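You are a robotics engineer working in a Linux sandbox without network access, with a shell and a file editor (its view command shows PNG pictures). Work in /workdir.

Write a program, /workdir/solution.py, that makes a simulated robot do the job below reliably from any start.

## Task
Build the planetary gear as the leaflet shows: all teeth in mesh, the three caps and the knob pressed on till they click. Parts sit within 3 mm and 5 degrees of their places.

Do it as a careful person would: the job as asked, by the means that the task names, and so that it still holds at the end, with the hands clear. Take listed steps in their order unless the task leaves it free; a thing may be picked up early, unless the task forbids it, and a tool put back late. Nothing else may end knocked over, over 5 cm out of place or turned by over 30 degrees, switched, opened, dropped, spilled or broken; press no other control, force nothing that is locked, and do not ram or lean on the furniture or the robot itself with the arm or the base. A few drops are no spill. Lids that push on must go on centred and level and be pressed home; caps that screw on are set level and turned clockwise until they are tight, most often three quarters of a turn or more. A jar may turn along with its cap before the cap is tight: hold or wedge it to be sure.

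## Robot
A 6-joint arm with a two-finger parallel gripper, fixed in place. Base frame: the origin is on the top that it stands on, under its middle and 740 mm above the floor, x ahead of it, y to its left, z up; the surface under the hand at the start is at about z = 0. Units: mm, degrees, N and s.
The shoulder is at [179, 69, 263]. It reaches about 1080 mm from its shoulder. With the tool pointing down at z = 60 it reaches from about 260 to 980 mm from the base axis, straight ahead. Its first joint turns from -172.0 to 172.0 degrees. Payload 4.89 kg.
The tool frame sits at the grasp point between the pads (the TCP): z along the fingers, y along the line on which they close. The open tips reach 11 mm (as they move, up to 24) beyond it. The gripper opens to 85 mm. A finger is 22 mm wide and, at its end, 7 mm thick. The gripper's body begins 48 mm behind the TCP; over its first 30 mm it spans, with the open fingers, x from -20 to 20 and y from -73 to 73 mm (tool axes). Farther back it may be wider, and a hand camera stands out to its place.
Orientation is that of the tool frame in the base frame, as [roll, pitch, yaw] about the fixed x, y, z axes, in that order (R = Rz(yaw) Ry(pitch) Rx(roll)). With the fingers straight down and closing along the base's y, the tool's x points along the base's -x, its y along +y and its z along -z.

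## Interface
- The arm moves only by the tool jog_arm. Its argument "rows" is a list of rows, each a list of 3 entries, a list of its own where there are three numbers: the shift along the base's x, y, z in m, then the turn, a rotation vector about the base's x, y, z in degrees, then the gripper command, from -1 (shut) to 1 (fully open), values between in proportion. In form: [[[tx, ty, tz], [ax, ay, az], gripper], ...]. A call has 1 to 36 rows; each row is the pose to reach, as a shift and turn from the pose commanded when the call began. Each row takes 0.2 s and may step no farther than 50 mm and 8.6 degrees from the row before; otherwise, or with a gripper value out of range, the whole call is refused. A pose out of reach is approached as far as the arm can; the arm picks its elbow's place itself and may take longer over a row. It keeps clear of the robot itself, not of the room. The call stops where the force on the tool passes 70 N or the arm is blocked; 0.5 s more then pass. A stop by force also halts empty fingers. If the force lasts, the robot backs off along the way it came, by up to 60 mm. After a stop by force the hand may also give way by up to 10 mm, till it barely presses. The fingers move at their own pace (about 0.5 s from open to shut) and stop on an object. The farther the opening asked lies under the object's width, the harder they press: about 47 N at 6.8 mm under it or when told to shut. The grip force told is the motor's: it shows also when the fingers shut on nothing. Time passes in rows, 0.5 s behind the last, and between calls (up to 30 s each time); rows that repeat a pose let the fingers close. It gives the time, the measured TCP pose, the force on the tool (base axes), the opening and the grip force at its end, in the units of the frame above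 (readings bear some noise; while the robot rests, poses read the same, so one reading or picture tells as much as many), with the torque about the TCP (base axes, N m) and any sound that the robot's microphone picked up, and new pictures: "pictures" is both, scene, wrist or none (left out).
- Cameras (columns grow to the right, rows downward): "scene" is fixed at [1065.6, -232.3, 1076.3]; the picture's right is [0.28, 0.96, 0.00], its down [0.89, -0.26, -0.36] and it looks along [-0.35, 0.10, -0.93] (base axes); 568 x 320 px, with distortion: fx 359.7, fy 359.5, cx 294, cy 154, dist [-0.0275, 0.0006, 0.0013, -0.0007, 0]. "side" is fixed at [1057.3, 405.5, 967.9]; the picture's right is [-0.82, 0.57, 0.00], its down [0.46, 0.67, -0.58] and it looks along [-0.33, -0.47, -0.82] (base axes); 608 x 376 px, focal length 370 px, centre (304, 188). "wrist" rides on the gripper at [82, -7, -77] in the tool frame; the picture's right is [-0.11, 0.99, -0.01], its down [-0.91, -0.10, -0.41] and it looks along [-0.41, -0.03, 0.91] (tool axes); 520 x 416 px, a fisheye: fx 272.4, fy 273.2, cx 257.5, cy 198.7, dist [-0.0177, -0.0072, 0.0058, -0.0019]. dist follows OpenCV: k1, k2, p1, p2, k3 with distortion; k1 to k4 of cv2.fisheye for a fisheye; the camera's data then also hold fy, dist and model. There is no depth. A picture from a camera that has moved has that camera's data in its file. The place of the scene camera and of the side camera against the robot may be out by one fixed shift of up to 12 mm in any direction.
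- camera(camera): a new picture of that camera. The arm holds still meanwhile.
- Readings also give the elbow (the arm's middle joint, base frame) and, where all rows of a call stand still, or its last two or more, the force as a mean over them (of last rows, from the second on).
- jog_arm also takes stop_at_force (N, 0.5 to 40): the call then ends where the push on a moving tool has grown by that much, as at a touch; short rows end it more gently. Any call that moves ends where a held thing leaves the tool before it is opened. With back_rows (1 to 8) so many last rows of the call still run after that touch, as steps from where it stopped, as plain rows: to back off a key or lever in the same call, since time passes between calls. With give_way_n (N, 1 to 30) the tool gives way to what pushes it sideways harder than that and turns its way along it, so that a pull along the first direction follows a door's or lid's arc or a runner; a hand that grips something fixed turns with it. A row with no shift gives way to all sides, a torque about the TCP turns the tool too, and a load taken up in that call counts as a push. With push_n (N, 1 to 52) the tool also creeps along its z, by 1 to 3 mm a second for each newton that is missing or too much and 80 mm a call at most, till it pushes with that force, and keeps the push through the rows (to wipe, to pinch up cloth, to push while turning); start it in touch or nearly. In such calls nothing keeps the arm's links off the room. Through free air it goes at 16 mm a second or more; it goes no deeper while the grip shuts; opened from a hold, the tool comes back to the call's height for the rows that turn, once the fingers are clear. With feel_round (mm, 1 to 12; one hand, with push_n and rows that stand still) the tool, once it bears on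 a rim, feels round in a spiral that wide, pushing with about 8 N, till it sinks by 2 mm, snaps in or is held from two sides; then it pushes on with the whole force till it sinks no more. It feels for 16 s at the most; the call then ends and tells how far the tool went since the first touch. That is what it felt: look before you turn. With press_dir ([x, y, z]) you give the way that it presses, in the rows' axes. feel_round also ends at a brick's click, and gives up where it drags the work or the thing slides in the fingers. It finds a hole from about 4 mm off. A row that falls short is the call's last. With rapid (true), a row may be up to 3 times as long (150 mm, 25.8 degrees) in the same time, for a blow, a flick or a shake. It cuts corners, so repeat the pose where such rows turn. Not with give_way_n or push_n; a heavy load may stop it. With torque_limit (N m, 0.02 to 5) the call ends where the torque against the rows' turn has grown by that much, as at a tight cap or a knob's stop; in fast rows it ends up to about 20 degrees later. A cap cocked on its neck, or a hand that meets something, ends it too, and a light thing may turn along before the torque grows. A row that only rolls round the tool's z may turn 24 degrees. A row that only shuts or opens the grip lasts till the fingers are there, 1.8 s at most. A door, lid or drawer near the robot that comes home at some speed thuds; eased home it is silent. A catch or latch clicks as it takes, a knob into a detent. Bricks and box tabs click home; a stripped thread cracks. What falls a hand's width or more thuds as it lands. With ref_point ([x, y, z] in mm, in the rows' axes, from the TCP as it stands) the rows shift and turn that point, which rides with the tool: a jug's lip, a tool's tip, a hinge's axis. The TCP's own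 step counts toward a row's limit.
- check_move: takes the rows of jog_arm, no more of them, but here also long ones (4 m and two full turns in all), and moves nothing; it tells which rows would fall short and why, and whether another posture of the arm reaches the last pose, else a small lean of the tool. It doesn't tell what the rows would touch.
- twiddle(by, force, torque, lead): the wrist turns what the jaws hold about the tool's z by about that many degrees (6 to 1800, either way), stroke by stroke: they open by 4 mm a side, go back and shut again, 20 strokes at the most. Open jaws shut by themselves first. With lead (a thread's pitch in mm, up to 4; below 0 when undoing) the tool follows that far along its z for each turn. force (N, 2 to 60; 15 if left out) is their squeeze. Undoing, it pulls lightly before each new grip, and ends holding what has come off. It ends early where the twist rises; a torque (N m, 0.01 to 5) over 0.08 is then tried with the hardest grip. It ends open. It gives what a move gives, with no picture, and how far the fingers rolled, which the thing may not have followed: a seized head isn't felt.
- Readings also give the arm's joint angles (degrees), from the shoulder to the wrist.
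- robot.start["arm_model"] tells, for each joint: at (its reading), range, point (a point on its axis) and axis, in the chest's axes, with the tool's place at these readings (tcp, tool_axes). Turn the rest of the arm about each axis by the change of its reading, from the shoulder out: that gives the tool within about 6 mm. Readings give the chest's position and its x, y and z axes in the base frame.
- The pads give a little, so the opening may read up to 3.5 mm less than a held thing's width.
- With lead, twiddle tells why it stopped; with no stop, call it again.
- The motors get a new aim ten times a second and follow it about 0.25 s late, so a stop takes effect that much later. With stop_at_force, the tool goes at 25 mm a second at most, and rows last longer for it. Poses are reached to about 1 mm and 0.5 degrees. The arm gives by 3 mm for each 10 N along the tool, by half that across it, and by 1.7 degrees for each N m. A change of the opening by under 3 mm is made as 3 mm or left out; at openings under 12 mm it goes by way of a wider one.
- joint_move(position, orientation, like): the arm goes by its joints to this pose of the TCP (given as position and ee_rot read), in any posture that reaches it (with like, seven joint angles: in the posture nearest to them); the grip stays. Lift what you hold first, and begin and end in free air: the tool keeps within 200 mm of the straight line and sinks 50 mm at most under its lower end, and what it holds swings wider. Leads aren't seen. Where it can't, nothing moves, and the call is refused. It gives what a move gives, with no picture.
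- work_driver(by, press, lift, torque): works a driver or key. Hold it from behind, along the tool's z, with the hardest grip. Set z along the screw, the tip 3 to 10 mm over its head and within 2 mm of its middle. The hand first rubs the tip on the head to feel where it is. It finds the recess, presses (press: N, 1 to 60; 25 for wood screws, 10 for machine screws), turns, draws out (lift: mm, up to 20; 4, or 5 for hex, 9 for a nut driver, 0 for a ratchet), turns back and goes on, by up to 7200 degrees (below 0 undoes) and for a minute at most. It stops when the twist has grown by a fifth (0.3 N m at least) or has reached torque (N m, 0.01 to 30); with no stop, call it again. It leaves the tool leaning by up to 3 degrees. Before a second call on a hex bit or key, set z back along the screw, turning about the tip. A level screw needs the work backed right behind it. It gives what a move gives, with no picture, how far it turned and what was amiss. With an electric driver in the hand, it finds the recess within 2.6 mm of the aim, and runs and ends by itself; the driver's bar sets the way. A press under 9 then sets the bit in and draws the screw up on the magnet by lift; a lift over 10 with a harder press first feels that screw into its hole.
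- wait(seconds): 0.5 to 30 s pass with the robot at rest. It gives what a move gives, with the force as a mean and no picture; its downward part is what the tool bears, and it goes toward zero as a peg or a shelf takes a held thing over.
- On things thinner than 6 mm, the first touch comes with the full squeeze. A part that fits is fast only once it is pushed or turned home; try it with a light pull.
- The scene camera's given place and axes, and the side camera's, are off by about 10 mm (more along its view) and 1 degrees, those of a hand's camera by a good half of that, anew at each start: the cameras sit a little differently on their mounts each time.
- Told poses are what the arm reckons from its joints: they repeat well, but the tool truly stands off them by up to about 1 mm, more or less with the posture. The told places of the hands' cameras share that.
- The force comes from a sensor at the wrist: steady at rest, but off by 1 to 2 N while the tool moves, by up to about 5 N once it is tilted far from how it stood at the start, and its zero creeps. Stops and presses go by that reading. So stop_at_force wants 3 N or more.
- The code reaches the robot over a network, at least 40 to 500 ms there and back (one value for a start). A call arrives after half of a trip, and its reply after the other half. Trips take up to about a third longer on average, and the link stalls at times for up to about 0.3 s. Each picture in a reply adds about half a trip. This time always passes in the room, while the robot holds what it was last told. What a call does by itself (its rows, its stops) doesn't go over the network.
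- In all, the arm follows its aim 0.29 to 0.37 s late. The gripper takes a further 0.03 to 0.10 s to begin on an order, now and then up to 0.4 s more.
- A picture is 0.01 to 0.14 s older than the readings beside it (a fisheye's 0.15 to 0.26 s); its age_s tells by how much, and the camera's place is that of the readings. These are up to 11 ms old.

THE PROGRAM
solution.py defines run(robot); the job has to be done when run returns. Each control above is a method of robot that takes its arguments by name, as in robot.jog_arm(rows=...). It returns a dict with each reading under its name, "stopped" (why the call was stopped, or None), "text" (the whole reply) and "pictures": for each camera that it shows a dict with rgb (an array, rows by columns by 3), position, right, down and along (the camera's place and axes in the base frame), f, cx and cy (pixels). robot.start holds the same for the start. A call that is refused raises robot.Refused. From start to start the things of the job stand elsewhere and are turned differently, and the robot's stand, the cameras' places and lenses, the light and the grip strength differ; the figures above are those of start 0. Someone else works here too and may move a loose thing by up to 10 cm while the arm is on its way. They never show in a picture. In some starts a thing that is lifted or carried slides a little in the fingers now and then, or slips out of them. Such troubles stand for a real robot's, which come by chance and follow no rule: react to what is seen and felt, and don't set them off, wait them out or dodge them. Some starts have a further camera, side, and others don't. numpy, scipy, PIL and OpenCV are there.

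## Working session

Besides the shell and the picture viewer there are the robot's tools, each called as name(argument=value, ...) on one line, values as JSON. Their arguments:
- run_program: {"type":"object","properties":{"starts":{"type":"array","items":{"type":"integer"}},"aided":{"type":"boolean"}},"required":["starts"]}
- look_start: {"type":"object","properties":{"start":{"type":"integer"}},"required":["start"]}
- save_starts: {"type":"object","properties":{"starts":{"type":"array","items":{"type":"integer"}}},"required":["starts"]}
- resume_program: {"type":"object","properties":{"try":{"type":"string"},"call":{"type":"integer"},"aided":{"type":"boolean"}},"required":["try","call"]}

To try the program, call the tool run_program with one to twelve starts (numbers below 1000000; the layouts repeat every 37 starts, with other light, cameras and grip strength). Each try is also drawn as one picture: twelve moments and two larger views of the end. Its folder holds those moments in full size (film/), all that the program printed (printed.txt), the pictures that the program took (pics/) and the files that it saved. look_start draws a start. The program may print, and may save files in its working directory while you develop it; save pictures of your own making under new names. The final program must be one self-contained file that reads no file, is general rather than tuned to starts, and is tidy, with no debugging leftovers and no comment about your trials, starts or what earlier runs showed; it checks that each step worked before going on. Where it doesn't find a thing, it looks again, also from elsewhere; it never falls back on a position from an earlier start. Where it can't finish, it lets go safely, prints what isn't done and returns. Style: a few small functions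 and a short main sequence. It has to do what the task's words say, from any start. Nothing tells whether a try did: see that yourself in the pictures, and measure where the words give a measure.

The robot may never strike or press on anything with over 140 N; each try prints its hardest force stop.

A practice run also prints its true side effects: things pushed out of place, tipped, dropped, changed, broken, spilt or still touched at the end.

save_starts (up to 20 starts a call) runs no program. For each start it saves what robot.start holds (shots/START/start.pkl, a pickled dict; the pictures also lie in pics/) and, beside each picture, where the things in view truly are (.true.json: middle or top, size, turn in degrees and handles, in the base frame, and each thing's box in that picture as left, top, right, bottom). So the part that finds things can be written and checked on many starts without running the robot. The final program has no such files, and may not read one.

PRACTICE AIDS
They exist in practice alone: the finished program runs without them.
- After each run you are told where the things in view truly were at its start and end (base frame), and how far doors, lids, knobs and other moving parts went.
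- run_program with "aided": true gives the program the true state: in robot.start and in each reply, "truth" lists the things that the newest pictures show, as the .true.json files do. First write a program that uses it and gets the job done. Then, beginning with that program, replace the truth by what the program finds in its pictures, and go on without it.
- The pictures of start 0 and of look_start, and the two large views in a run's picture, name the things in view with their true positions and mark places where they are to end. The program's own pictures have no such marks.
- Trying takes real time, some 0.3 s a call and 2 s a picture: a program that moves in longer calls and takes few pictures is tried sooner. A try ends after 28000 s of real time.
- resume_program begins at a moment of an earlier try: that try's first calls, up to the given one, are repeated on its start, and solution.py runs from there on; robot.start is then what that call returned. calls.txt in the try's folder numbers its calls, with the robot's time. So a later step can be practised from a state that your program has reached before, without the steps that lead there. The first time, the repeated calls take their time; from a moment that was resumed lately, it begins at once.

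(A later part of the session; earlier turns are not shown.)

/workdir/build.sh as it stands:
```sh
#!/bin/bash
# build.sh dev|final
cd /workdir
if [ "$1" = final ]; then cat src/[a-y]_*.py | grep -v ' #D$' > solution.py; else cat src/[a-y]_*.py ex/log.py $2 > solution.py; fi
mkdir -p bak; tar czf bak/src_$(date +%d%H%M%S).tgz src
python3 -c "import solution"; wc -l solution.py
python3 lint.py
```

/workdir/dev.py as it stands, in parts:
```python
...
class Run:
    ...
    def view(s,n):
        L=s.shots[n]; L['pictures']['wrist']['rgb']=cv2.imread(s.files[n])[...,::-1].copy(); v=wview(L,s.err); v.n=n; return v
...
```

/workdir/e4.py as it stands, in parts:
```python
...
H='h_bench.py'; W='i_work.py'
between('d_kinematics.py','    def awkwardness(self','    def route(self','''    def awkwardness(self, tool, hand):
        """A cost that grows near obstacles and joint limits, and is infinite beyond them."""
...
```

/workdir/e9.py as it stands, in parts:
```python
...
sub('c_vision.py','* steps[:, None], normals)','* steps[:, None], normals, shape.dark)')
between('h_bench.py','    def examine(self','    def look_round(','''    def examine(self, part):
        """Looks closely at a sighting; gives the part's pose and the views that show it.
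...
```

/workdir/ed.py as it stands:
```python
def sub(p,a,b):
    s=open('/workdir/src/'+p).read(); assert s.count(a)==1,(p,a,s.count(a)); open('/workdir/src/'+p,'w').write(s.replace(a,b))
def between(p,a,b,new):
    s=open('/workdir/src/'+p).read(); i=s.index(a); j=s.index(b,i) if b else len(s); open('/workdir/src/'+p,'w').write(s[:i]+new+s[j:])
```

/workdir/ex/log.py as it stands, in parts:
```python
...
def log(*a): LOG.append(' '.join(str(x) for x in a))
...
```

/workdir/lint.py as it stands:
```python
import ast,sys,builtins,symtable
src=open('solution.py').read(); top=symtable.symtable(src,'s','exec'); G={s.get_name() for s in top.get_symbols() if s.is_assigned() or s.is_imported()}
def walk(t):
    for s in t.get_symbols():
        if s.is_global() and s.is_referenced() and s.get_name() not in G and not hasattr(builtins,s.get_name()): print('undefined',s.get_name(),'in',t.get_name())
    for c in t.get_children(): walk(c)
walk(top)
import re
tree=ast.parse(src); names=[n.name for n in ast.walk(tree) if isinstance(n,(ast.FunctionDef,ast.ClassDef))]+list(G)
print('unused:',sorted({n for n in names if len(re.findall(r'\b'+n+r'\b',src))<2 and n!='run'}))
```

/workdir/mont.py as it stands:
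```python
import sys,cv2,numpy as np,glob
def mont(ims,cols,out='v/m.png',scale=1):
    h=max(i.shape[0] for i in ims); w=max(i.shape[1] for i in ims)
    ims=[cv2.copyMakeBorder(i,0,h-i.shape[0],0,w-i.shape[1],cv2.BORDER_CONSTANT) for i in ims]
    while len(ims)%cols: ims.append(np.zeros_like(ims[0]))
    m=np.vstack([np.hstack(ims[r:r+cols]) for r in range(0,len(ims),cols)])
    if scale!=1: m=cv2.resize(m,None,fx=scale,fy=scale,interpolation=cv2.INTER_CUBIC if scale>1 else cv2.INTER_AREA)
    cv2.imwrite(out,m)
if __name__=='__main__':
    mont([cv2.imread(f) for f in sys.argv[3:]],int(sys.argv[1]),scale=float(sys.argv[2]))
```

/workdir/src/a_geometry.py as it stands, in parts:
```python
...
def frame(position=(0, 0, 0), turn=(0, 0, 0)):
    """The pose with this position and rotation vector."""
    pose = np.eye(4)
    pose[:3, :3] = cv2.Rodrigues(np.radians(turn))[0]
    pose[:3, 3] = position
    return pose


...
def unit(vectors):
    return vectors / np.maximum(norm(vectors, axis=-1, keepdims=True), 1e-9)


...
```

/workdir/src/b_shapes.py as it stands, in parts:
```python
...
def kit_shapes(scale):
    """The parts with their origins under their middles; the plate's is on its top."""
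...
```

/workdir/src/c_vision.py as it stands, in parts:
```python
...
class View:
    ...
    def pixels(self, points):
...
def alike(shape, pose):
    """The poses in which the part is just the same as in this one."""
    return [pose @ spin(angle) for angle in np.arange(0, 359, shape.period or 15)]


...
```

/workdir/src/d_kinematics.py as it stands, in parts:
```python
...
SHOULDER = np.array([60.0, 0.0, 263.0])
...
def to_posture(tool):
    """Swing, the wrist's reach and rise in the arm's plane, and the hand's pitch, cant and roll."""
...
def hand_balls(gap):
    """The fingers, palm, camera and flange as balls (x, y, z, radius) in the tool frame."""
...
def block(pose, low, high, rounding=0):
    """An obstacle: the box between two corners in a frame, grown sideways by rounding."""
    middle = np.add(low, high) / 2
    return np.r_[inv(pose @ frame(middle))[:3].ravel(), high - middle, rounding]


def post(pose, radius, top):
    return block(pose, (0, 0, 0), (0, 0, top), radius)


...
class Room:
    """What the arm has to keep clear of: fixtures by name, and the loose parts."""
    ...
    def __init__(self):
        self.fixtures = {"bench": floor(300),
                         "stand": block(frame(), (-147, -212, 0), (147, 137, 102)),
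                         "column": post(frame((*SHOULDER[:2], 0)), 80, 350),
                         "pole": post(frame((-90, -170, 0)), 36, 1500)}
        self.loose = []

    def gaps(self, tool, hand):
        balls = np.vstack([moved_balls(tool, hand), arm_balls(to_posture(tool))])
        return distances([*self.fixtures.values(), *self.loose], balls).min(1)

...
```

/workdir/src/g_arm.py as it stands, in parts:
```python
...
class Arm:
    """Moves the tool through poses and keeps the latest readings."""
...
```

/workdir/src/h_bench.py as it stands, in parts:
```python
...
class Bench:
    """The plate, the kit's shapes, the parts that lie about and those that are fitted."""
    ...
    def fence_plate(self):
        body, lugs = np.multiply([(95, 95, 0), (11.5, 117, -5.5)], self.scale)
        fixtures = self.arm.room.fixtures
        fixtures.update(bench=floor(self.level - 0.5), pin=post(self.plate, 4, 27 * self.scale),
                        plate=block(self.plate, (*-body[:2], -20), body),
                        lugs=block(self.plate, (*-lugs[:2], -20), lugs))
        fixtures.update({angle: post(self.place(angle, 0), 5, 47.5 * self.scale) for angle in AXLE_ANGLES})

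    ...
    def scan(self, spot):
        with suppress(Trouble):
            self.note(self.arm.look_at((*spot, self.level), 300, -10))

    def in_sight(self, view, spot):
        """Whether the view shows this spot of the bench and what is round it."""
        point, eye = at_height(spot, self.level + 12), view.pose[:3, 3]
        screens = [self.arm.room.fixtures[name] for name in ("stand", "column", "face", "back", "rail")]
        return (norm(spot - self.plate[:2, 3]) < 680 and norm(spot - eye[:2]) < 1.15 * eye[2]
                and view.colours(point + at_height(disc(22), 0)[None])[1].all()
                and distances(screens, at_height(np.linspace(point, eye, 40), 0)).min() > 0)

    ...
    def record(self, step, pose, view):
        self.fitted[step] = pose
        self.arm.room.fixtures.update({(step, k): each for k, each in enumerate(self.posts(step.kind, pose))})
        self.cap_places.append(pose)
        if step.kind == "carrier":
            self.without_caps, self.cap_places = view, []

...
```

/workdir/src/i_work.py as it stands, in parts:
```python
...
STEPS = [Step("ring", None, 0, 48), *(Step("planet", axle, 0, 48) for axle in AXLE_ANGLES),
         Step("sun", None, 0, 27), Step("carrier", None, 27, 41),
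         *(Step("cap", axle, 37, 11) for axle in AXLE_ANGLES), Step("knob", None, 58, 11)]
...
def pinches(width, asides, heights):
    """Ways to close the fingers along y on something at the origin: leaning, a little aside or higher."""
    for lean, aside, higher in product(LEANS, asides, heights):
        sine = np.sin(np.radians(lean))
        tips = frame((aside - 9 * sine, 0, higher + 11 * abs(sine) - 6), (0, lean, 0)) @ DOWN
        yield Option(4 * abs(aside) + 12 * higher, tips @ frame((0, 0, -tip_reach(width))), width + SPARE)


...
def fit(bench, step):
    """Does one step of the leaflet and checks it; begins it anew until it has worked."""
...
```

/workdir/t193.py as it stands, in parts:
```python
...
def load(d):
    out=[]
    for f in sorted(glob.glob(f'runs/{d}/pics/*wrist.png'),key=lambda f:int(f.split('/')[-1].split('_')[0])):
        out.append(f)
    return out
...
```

```bash
cd /workdir && P=runs/041_start114/pics; python3 mont.py 2 1.2 $P/205_wrist.png $P/208_wrist.png $P/212_wrist.png $P/216_wrist.png; cat > t71.py <<'EOF'
from dev import *
R=Run('041_start71'); room=Room(); room.fixtures.update(R.fixtures)
shape=R.shapes['cap']; s=R.scale
for r in (1000,1020,1040,1063):
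    d=np.array([950,-478.]); pose=frame((*(SHOULDER[:2]+unit(d)*r),R.level)); out=[]
    for cost,pinch,gap in pinches(16*s,(0,-6,6),(0,4.5)):
        for st in alike(shape,pose):
            t=st@frame((0,0,8.5*s))@pinch; p=to_posture(t); g=room.gaps(t,hand_balls(gap))
            if g[0]>0: out.append((round(np.hypot(*p[1:3])),list(room.fixtures)[g.argmin()],round(g.min())))
    print(r,sorted(out)[:3])
EOF
OMP_NUM_THREADS=1 python3 t71.py
```

```text
1000 [(737, 'face', -13), (738, 'face', -15), (738, 'face', -13)]
1020 [(757, 'face', -24), (758, 'face', -26), (758, 'face', -24)]
1040 [(776, 'face', -36), (778, 'face', -37), (778, 'face', -37)]
1063 [(799, 'face', -47), (800, 'face', -48), (801, 'face', -48)]
```

View /workdir/v/m.png

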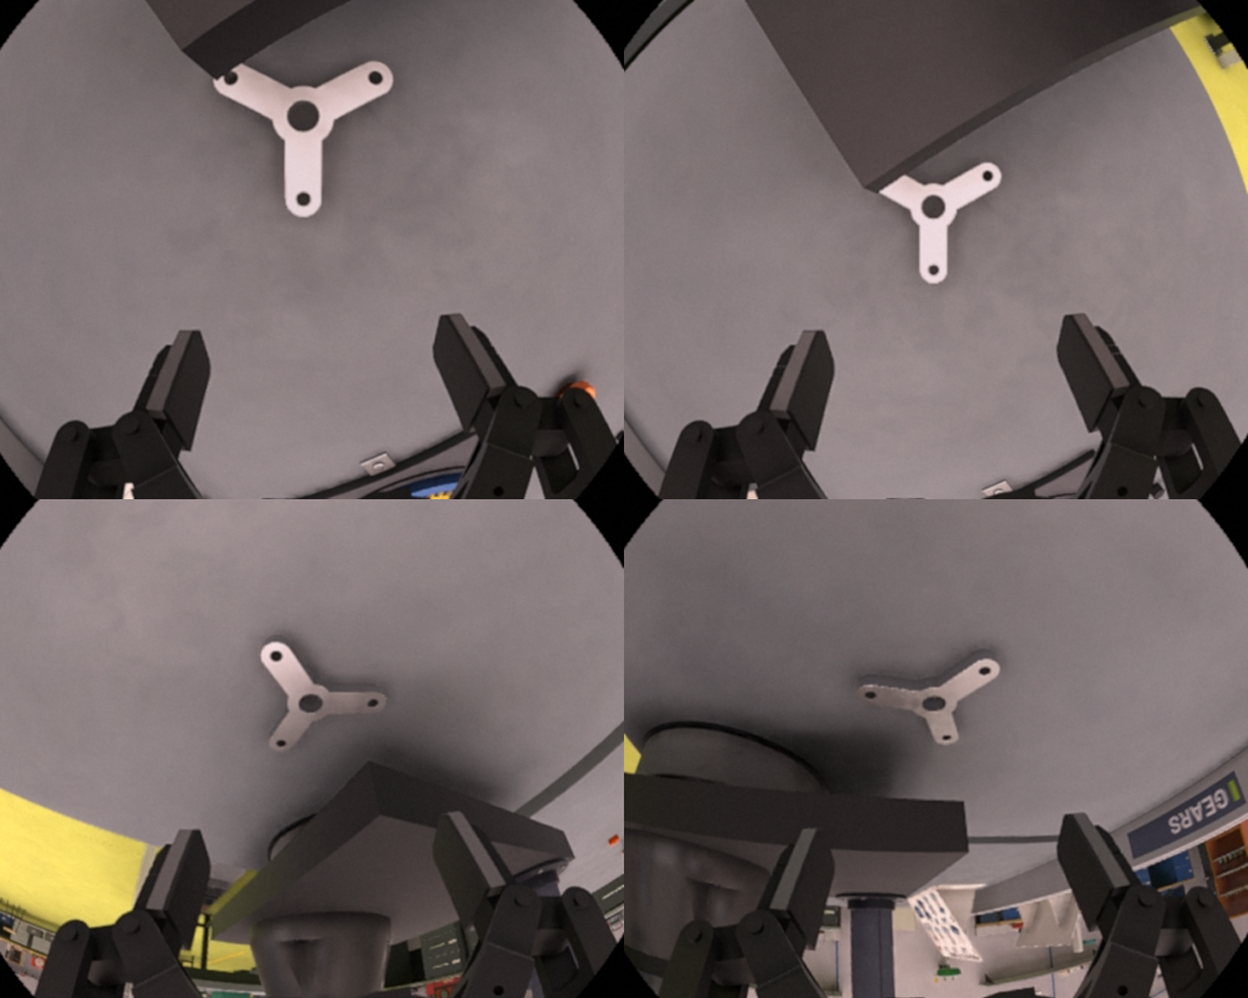

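```bash
cd /workdir && ls ex; cat > t114.py <<'EOF'
from dev import *
from scipy.optimize import least_squares
R=Run('041_start114'); V={n:R.view(n) for n in (39,40,41,42)}
off={39:(0,0),40:(624,0),41:(0,499),42:(624,499)}
def px(n,p): return (np.array(p,float)-off[n])/1.2
def tri(obs):
    r=least_squares(lambda x:np.concatenate([V[n].pixels(x)-px(n,p) for n,p in obs]),[147,-212,80.]); return r.x,r.fun
print(tri([(39,(217,78)),(41,(369,762)),(42,(963,802))]))
print(tri([(39,(181,50)),(41,(378,811)),(42,(968,851)),(40,(864,187))]))
pts=[]
for n,p in [(42,(646,735)),(42,(690,721)),(42,(740,729)),(42,(790,754)),(42,(830,791)),(41,(270,855)),(41,(300,819))]:
    r=least_squares(lambda x:V[n].pixels(np.r_[x,R.level])-px(n,p),[60,-100.]); print(r.x,norm(r.x))
EOF
OMP_NUM_THREADS=1 python3 t114.py; for f in ex/*.py; do echo "== $f $(wc -l < $f)"; done; grep -n "PIC3[6-9]" runs/041_start114/moves.txt | cut -c1-150
```

```text
arm0.py
cal1.py
cam.py
drop.py
dropcap.py
e1.py
e2.py
e3.py
e4.py
e5.py
e6.py
e7.py
falseplate.py
fit.py
lib0.py
log.py
plates.pkl
short.py
x33.npy
(array([ 150.53, -214.72,   69.42]), array([-0.67, -0.05, -0.78,  0.25, -0.29, -0.43]))
(array([ 150.71, -215.2 ,  101.45]), array([ 0.3 ,  0.73,  1.05,  1.51,  0.45, -1.22,  0.19, -0.64]))
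[87.9  75.26] 115.71797658841713
[115.81   6.54] 115.99015932445066
[108.22 -41.4 ] 115.87069717710553
[ 72.3  -81.51] 108.95189210886795
[  -4.42 -115.4 ] 115.48285809662272
[101.31  52.99] 114.3345530766224
[105.24 -44.44] 114.24052976421423
== ex/arm0.py 41
== ex/cal1.py 35
== ex/cam.py 16
== ex/drop.py 31
== ex/dropcap.py 19
== ex/e1.py 13
== ex/e2.py 25
== ex/e3.py 19
== ex/e4.py 45
== ex/e5.py 8
== ex/e6.py 34
== ex/e7.py 19
== ex/falseplate.py 11
== ex/fit.py 31
== ex/lib0.py 30
== ex/log.py 42
== ex/short.py 9
124:156 t 285.3 [290.9, -262.2, 44.5] [-180.0, -8.0, 148.3] F [0.0, -0.1, 0.5] gap 43.3 0.1   PIC36
132:165 t 299.0 [282.9, -256.7, 296.7] [179.9, -0.1, 150.2] F [-0.4, 0.2, 0.0] gap 84.6 0.1   PIC37
134:168 t 304.6 [571.5, -291.8, 137.7] [-179.8, 0.0, 179.9] F [-0.9, -0.2, 0.2] gap 84.6 0.0   PIC38
136:171 t 310.7 [247.1, -237.3, 88.0] [180.0, -10.0, 150.0] F [0.0, 0.0, 0.5] gap 84.6 0.1   PIC39
859:1222 t 2712.2 [551.4, -288.8, 296.4] [-179.8, 0.0, 14.7] F [-1.4, 0.1, -1.1] gap 84.6 0.2   PIC360
861:1225 t 2717.5 [220.5, -282.1, 296.2] [179.8, -0.2, -29.9] F [-0.4, -0.4, -0.4] gap 84.6 0.0   PIC361
863:1228 t 2725.1 [833.6, -328.0, 294.4] [180.0, -9.7, 30.0] F [-1.0, 0.0, -1.1] gap 84.6 0.0   PIC362
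866:1232 t 2733.2 [177.3, -220.3, 275.5] [180.0, 19.9, -45.1] F [0.1, 0.0, -0.8] gap 84.6 0.0   PIC363
868:1235 t 2737.8 [386.7, -153.5, 296.6] [180.0, 0.0, 0.0] F [-1.1, 0.1, -0.5] gap 84.6 0.0   PIC364
870:1238 t 2743.0 [725.8, -164.8, 296.4] [-179.9, 0.0, 29.8] F [-1.5, 0.1, -0.5] gap 84.6 0.1   PIC365
872:1241 t 2749.6 [716.4, -328.1, 101.4] [-179.8, 0.0, 149.9] F [-0.6, 0.1, -0.9] gap 84.6 0.0   PIC366
874:1244 t 2755.8 [937.3, -166.7, 290.4] [179.8, 10.2, 165.1] F [-0.9, 0.1, -0.9] gap 84.6 0.0   PIC367
876:1247 t 2760.6 [616.3, -118.2, 101.6] [-179.8, -0.1, -150.2] F [-0.2, -0.2, -0.4] gap 84.6 0.0   PIC368
878:1250 t 2768.4 [117.9, -391.2, 293.8] [179.8, -10.0, 135.1] F [-0.2, 0.4, -0.6] gap 84.6 0.1   PIC369
880:1253 t 2774.1 [372.8, -341.9, 101.6] [-180.0, 0.1, 45.1] F [-1.4, 0.0, -0.3] gap 84.6 0.0   PIC370
882:1257 t 2781.7 [-16.6, -343.9, 107.5] [-179.9, -32.1, 135.1] F [0.6, 0.1, -0.6] gap 84.6 0.0   PIC371
884:1260 t 2787.4 [357.8, -371.1, 297.0] [180.0, -0.2, 164.8] F [-1.4, 0.3, -0.7] gap 84.6 0.1   PIC372
886:1263 t 2792.8 [659.8, -422.7, 101.2] [180.0, 0.1, -180.0] F [-1.5, 0.1, -0.2] gap 84.6 0.1   PIC373
888:1266 t 2798.6 [696.8, -389.5, 296.3] [180.0, 0.1, -180.0] F [-1.3, -0.2, -1.5] gap 84.6 0.2   PIC374
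890:1269 t 2803.3 [594.4, -437.2, 102.0] [179.7, 0.1, 165.1] F [-0.6, 0.7, -0.6] gap 84.6 0.1   PIC375
892:1272 t 2810.3 [874.8, -402.2, 275.1] [-179.8, 19.9, -179.8] F [-1.9, 0.0, -1.2] gap 84.6 0.0   PIC376
896:1277 t 2816.8 [812.5, -402.9, 290.3] [179.8, 9.9, 179.8] F [-0.6, 0.2, -1.0] gap 84.6 0.0   PIC377
898:1280 t 2821.2 [571.6, -291.7, 137.3] [-179.9, -0.1, 179.9] F [-0.6, 0.4, -0.4] gap 84.6 0.0   PIC378
900:1283 t 2827.1 [248.2, -239.1, 88.3] [-180.0, -9.9, 150.0] F [0.0, 0.7, -0.8] gap 84.6 0.0   PIC379
902:1286 t 2831.5 [218.6, -221.4, 129.9] [180.0, -19.9, 149.9] F [-0.3, 0.0, -0.6] gap 84.6 0.0   PIC380
905:1290 t 2840.5 [189.9, -225.6, 136.9] [180.0, 19.8, -59.9] F [0.0, 0.6, -0.8] gap 84.6 0.0   PIC381
907:1293 t 2845.3 [230.0, -178.3, 126.4] [-179.9, 32.0, 15.2] F [-1.3, -0.4, 0.6] gap 84.6 0.0   PIC382
909:1296 t 2867.3 [551.2, -288.9, 297.2] [-179.8, 0.2, 14.8] F [-1.4, 0.2, -1.0] gap 84.6 0.0   PIC383
911:1299 t 2872.9 [220.2, -282.1, 296.9] [179.9, -0.3, -29.8] F [-0.5, 0.4, -0.9] gap 84.6 0.1   PIC384
913:1302 t 2882.1 [834.6, -327.7, 293.9] [179.9, -9.7, 30.1] F [-0.7, 0.1, -1.0] gap 84.6 0.0   PIC385
916:1306 t 2890.5 [176.8, -220.0, 274.7] [179.8, 20.0, -45.0] F [0.1, 0.0, -0.5] gap 84.6 0.0   PIC386
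918:1309 t 2895.1 [387.1, -154.7, 296.6] [-180.0, 0.3, -0.1] F [-0.7, 0.1, -1.2] gap 84.6 0.0   PIC387
920:1312 t 2900.6 [726.2, -164.4, 296.8] [-179.7, -0.2, 29.8] F [-0.9, 0.3, -0.6] gap 84.6 0.1   PIC388
922:1315 t 2907.6 [716.9, -325.7, 101.3] [180.0, -0.1, 150.2] F [-0.7, 0.4, -0.2] gap 84.6 0.0   PIC389
924:1318 t 2914.8 [936.9, -167.2, 290.8] [179.8, 10.1, 164.9] F [-1.0, 0.1, -1.0] gap 84.6 0.1   PIC390
927:1322 t 2925.6 [98.9, -401.6, 293.3] [-179.7, -10.1, 104.9] F [-0.4, 0.1, -0.6] gap 84.6 0.0   PIC391
929:1325 t 2930.7 [372.6, -340.3, 101.6] [179.9, -0.1, 45.0] F [-1.6, 0.4, -0.8] gap 84.6 0.1   PIC392
932:1329 t 2940.6 [616.9, -121.0, 101.7] [180.0, 0.1, -150.1] F [-1.5, 0.0, -0.9] gap 84.6 0.1   PIC393
934:1332 t 2947.3 [357.1, -371.2, 296.6] [-179.8, 0.1, 165.2] F [-0.9, 0.3, -0.8] gap 84.6 0.1   PIC394
936:1335 t 2953.1 [660.2, -425.2, 101.0] [-180.0, -0.3, -180.0] F [-1.0, 0.5, -0.6] gap 84.6 0.1   PIC395
938:1338 t 2959.8 [696.5, -389.2, 296.8] [180.0, 0.2, 179.9] F [-0.3, 0.1, -0.8] gap 84.6 0.1   PIC396
940:1341 t 2964.0 [874.7, -402.4, 275.0] [179.8, 20.0, -179.8] F [-2.1, 0.2, -1.3] gap 84.6 0.1   PIC397
944:1346 t 2970.4 [812.9, -402.5, 290.5] [-179.8, 10.2, 179.9] F [-0.6, 0.7, -0.6] gap 84.6 0.2   PIC398
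946:1349 t 2975.0 [571.2, -291.6, 137.6] [179.9, -0.2, 179.9] F [-0.6, 0.0, -0.3] gap 84.6 0.1   PIC399
```

```bash
cd /workdir && python3 - <<'EOF'
from ed import *
sub('d_kinematics.py','''"stand": block(frame(), (-147, -212, 0), (147, 137, 102)),''','''"foot": post(frame(), 117, 70),
                         "stand": block(frame(), (-150, -215, 66), (150, 137, 102)),''')
sub('h_bench.py','''("stand", "column", "face", "back", "rail")''','''("foot", "stand", "column", "face", "back", "rail")''')
EOF
grep -n '"foot"' src/*.py; cat > ex/res114.py <<'EOF'
def _run(robot):
    R=pickle.load(open('/workdir/runs/041_start114/rec.pkl','rb'))
    b=Bench(Arm(robot)); KEEP['bench']=b
    b.plate,b.scale,b.level,b.leaflet=R['plate'],R['scale'],R['level'],R['leaflet']; b.arm.mount_error=R['err']; b.shapes=kit_shapes(b.scale)
    b.arm.room.fixtures.update({k:R['fixtures'][k] for k in ('face','back','rail')}); b.fence_plate()
    seated=[r for r in R['rec'] if r[0]=='seated'][:5]
    for st,r in zip(STEPS,seated): b.record(st,r[4],None)
    b.mishaps.add('carrier'); b.scan(np.array([280,-250.]))
    fit(b,STEPS[5]); print('ok')
EOF
./build.sh dev ex/res114.py; sed -n 166,170p runs/041_start114/calls.txt; cat ex/drop.py | head -12
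```

```text
src/d_kinematics.py:113:                         "foot": post(frame(), 117, 70),
src/h_bench.py:113:        screens = [self.arm.room.fixtures[name] for name in ("foot", "stand", "column", "face", "back", "rail")]
1544 solution.py
unused: ['__getattr__']
166 300.1 s check_move
167 303.1 s jog_arm
168 304.6 s jog_arm
169 306.5 s check_move
170 309.3 s jog_arm


# practice harness: the fingers are opened somewhere on the way to the seat
import random
PLAN={}
_travel=Arm.travel; _carry=carry; _fit=fit
def carry(bench,step):
    arm=bench.arm
    if not PLAN:
        rnd=random.Random(int(abs(sum(arm.robot.start['position']))*10)+SALT)
        PLAN.update({s:(rnd.random()<CHANCE[s.kind],rnd.uniform(.15,1)) for s in STEPS})
    go,at=PLAN[step]
```

resume_program(try="041_start114", call=168, aided=true)

```text
start 114: the program ran to its end; ended at 466 s after 72 calls; force stops 0; side effects: none; picture: runs/042_start114/film.png
truly, at the start (base frame, mm): ring gear middle [876.0, -349.0, 4.0], turned -177.0 degrees; planet gear middle [447.0, -419.0, 10.0], turned 6.0 degrees; planet gear middle [408.0, -233.0, 10.0], turned 36.0 degrees; planet gear middle [359.0, -389.0, 10.0], turned 53.0 degrees; sun gear middle [585.0, -433.0, 33.0], turned 155.0 degrees; planet carrier middle [259.0, -231.0, 2.0], turned -1.0 degrees; axle cap middle [729.0, 0.0, 5.0], turned 112.0 degrees; axle cap middle [742.0, -344.0, 5.0], turned 24.0 degrees; axle cap middle [594.0, -143.0, 5.0], turned 146.0 degrees; drive knob middle [494.0, -103.0, 9.0], turned 123.0 degrees
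truly, at the end (base frame, mm): ring gear middle [541.0, -291.0, 17.0], turned 148.0 degrees; planet gear middle [579.0, -271.0, 23.0], turned 63.0 degrees; planet gear middle [539.0, -335.0, 23.0], turned -33.0 degrees; planet gear middle [504.0, -269.0, 23.0], turned -176.0 degrees; sun gear middle [541.0, -292.0, 46.0], turned 134.0 degrees; planet carrier middle [532.0, -286.0, 43.0], turned 58.0 degrees; axle cap middle [729.0, 0.0, 5.0], turned 112.0 degrees; axle cap middle [742.0, -344.0, 5.0], turned 24.0 degrees; axle cap middle [594.0, -143.0, 5.0], turned 146.0 degrees; drive knob middle [494.0, -103.0, 9.0], turned 123.0 degrees; gear leaflet middle [530.0, -570.0, 136.0], turned 178.0 degrees
Going on with the carrier: the carrier has to be taken another way for its seat.
ok
```

```bash
cd /workdir && ./build.sh final; grep -v "no route" runs/042_start114/log.txt | cut -c1-200; grep -c "no route" runs/042_start114/log.txt; sed -n 12,32p runs/042_start114/moves.txt | cut -c1-170
```

```text
1465 solution.py
unused: []
  loose 0 knob(496,-105)1.4 carrier(171,-194)1.3
STEP Step(kind='carrier', axle=None, height=27, entry=41) 309.2
  loose 1 carrier(171,-195)1.3 knob(496,-105)1.4
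  examine 1 (171.09,-194.51,-3.42) yaw 86.3 tilt 0.0 0.64 
  any way 4 (171.10,-194.70,-3.89) yaw 86.2 tilt 0.4 0.57 TRUE-EST [0.36 0.02 0.39] yaw -3.0 tilt 0
  chosen 72 119 25 [-72.39 232.02  15.71 -18.77 -14.64 -36.11] 0
  part carrier 1 5 (171.16,-194.83,-3.85) yaw 86.2 tilt 0.4 0.56 0.56 TRUE-EST [0.3  0.14 0.35] yaw -3.0 tilt 0
  still 0.6
  gripped 19.1 19.3 39.2
  hold 6 [-0.49  0.31 -0.13 -0.72 -0.35 -0.2 ] 0.49 19.1 38.3 TRUE-EST [-0.03  0.15  0.84] yaw -3.0 tilt 0
TROUBLE the carrier has to be taken another way for its seat 364.4 None
  chosen 2 10 27 [-20.52 756.03  14.7  -15.81 -18.3  -47.96] 0
  aside stopped in row 10: the force on the tool changed by as much as was asked; the commanded pose now lies on the row's line, as far along as the tool got [-0.6 -0.2  2.6] 0.43975707918732815
  loose 7 cap(731,2)1.5 carrier(784,-244)1.3 cap(741,-344)1.4 knob(496,-105)1.4
  seated 8 [-0.76  0.11 -0.  ] 0.11 TRUE-EST [241.97  48.32 -41.29] yaw 60.0 tilt 0
  loose 8 knob(496,-102)1.4 cap(597,-143)1.5 cap(731,2)1.5 carrier(784,-244)1.3 cap(741,-344)1.4
STEP Step(kind='carrier', axle=None, height=27, entry=41) 389.2
  loose 9 carrier(783,-243)1.1 knob(496,-102)1.4 cap(597,-143)1.5 cap(731,2)1.5 cap(741,-344)1.4
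  examine 9 (783.24,-243.39,-3.42) yaw 29.3 tilt 0.0 0.73 
  any way 12 (783.42,-243.52,-3.80) yaw 29.2 tilt 0.1 0.59 TRUE-EST [-0.2  0.2  0.3] yaw 60.0 tilt 0
  chosen 66 108 25 [-28.67 652.07  -6.14   3.65  -7.11  61.86] 0
  part carrier 9 13 (783.60,-243.68,-3.61) yaw 29.2 tilt 0.1 0.58 0.57 TRUE-EST [-0.38  0.35  0.11] yaw 60.0 tilt 0
  still 0.61
  gripped 19.1 19.3 39.6
  hold 14 [ 0.07  0.04 -0.22 -0.15 -0.35  0.42] 0.6 19.1 39.1 TRUE-EST [-0.14 -0.01  0.16] yaw 59.0 tilt 0
  chosen 0 60 25 [-45.03 447.17  33.85   5.37  -5.75  46.86] 0
  hold 15 [-0.35  0.21 -0.13  0.1   0.1  -0.01] 0.59 19.1 39.4 TRUE-EST [-0.19  0.87  0.03] yaw 58.0 tilt 0
  plate seen [ 0.28  0.03 -0.02] [-45.07 447.09  84.06   5.26  -5.64  46.87]
  down [ 0.08 -0.42 -0.18  0.17  0.1  -0.04] [-0.7 -0.1  1. ] 19.1 False stopped in row 20: the force on the tool changed by as much 
  seated 16 [ 0.36  0.13 -0.  ] 0.49 TRUE-EST [-0.23  0.   -0.29] yaw 58.0 tilt 0
cpu 47.884640537
3
16 t 332.3 [230.6, -178.4, 125.9] [179.7, 32.1, 14.7] F [-1.0, -1.0, 1.1] gap 84.6 0.0   PIC4
18 t 354.7 [205.2, -217.3, 70.4] [-179.9, -23.7, 146.0] F [0.0, 0.3, 0.6] gap 43.7 0.1   
19 t 355.7 [205.6, -217.6, 44.9] [-179.8, -23.7, 145.9] F [0.2, 0.3, 0.5] gap 43.7 0.2   
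20 t 357.1 [205.6, -217.7, 45.1] [-179.8, -23.6, 145.9] F [0.1, 0.2, 0.6] gap 43.7 0.1   PIC5
21 t 358.3 [205.6, -217.6, 45.0] [-179.8, -23.7, 146.5] F [0.1, 0.4, 0.5] gap 25.7 0.0   
22 t 360.1 [205.7, -217.7, 25.2] [-179.8, -23.7, 146.4] F [0.4, 0.3, 0.3] gap 25.7 0.0   
23 t 361.7 [205.7, -217.8, 25.2] [-179.8, -23.6, 146.4] F [0.4, 0.0, 0.6] gap 19.1 39.2   
24 t 362.9 [205.5, -217.5, 49.6] [-179.8, -23.6, 146.4] F [-0.1, 0.0, -1.0] gap 19.1 39.3   
25 t 364.4 [205.6, -217.6, 49.8] [-179.8, -23.6, 146.4] F [0.3, 0.0, -1.3] gap 19.1 38.3   PIC6
26 t 366.8 [205.5, -217.3, 110.2] [-179.9, -23.5, 146.4] F [0.4, 0.2, -1.8] gap 19.1 38.3   
28 t 372.4 [752.6, -264.1, 129.1] [-180.0, -24.1, -156.2] F [-0.7, -0.2, 0.0] gap 19.1 39.2   
29 t 374.0 [820.1, -222.6, 49.1] [-179.7, -24.0, -150.2] F [-0.5, -0.4, 0.7] gap 19.1 39.1   
30 t 377.0 [819.7, -222.7, 25.0] [-179.7, -24.2, -150.3] F [-0.6, -0.2, 2.6] gap 19.1 39.2  stopped in row 10: the force on the tool changed by as much as was ask 
31 t 378.6 [819.7, -222.7, 25.0] [-179.7, -24.2, -150.3] F [-0.4, -0.6, 1.4] gap 27.3 0.1   
32 t 380.4 [819.9, -222.7, 95.2] [-179.7, -24.1, -150.3] F [-0.3, -0.5, 0.3] gap 27.3 0.0   
34 t 382.7 [809.7, -224.7, 296.1] [-179.9, 0.2, -164.8] F [-0.8, -0.1, -0.5] gap 27.3 0.0   
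35 t 384.5 [809.9, -224.8, 296.1] [-179.9, 0.3, -164.8] F [-0.7, 0.1, -0.4] gap 85.0 0.1   PIC7
37 t 387.8 [571.5, -292.1, 138.2] [179.9, 0.0, 179.9] F [-0.3, 0.1, 0.0] gap 85.0 0.0   
38 t 389.2 [571.7, -291.9, 138.1] [179.9, -0.2, 179.9] F [-0.2, -0.1, 0.3] gap 85.0 0.0   PIC8
40 t 393.9 [851.2, -225.4, 101.3] [179.7, 0.1, -165.2] F [-0.9, 0.3, 0.2] gap 85.0 0.1   
41 t 395.3 [851.1, -225.5, 101.2] [179.7, 0.2, -165.2] F [-1.1, 0.3, 0.3] gap 85.0 0.1   PIC9
```

```bash
cd /workdir && ./build.sh final && cp solution.py final_043.py && grep -c "log(\|#D\|truth\|pickle" solution.py; awk 'length>120' solution.py | wc -l
```

```text
1465 solution.py
unused: []
3
0
```

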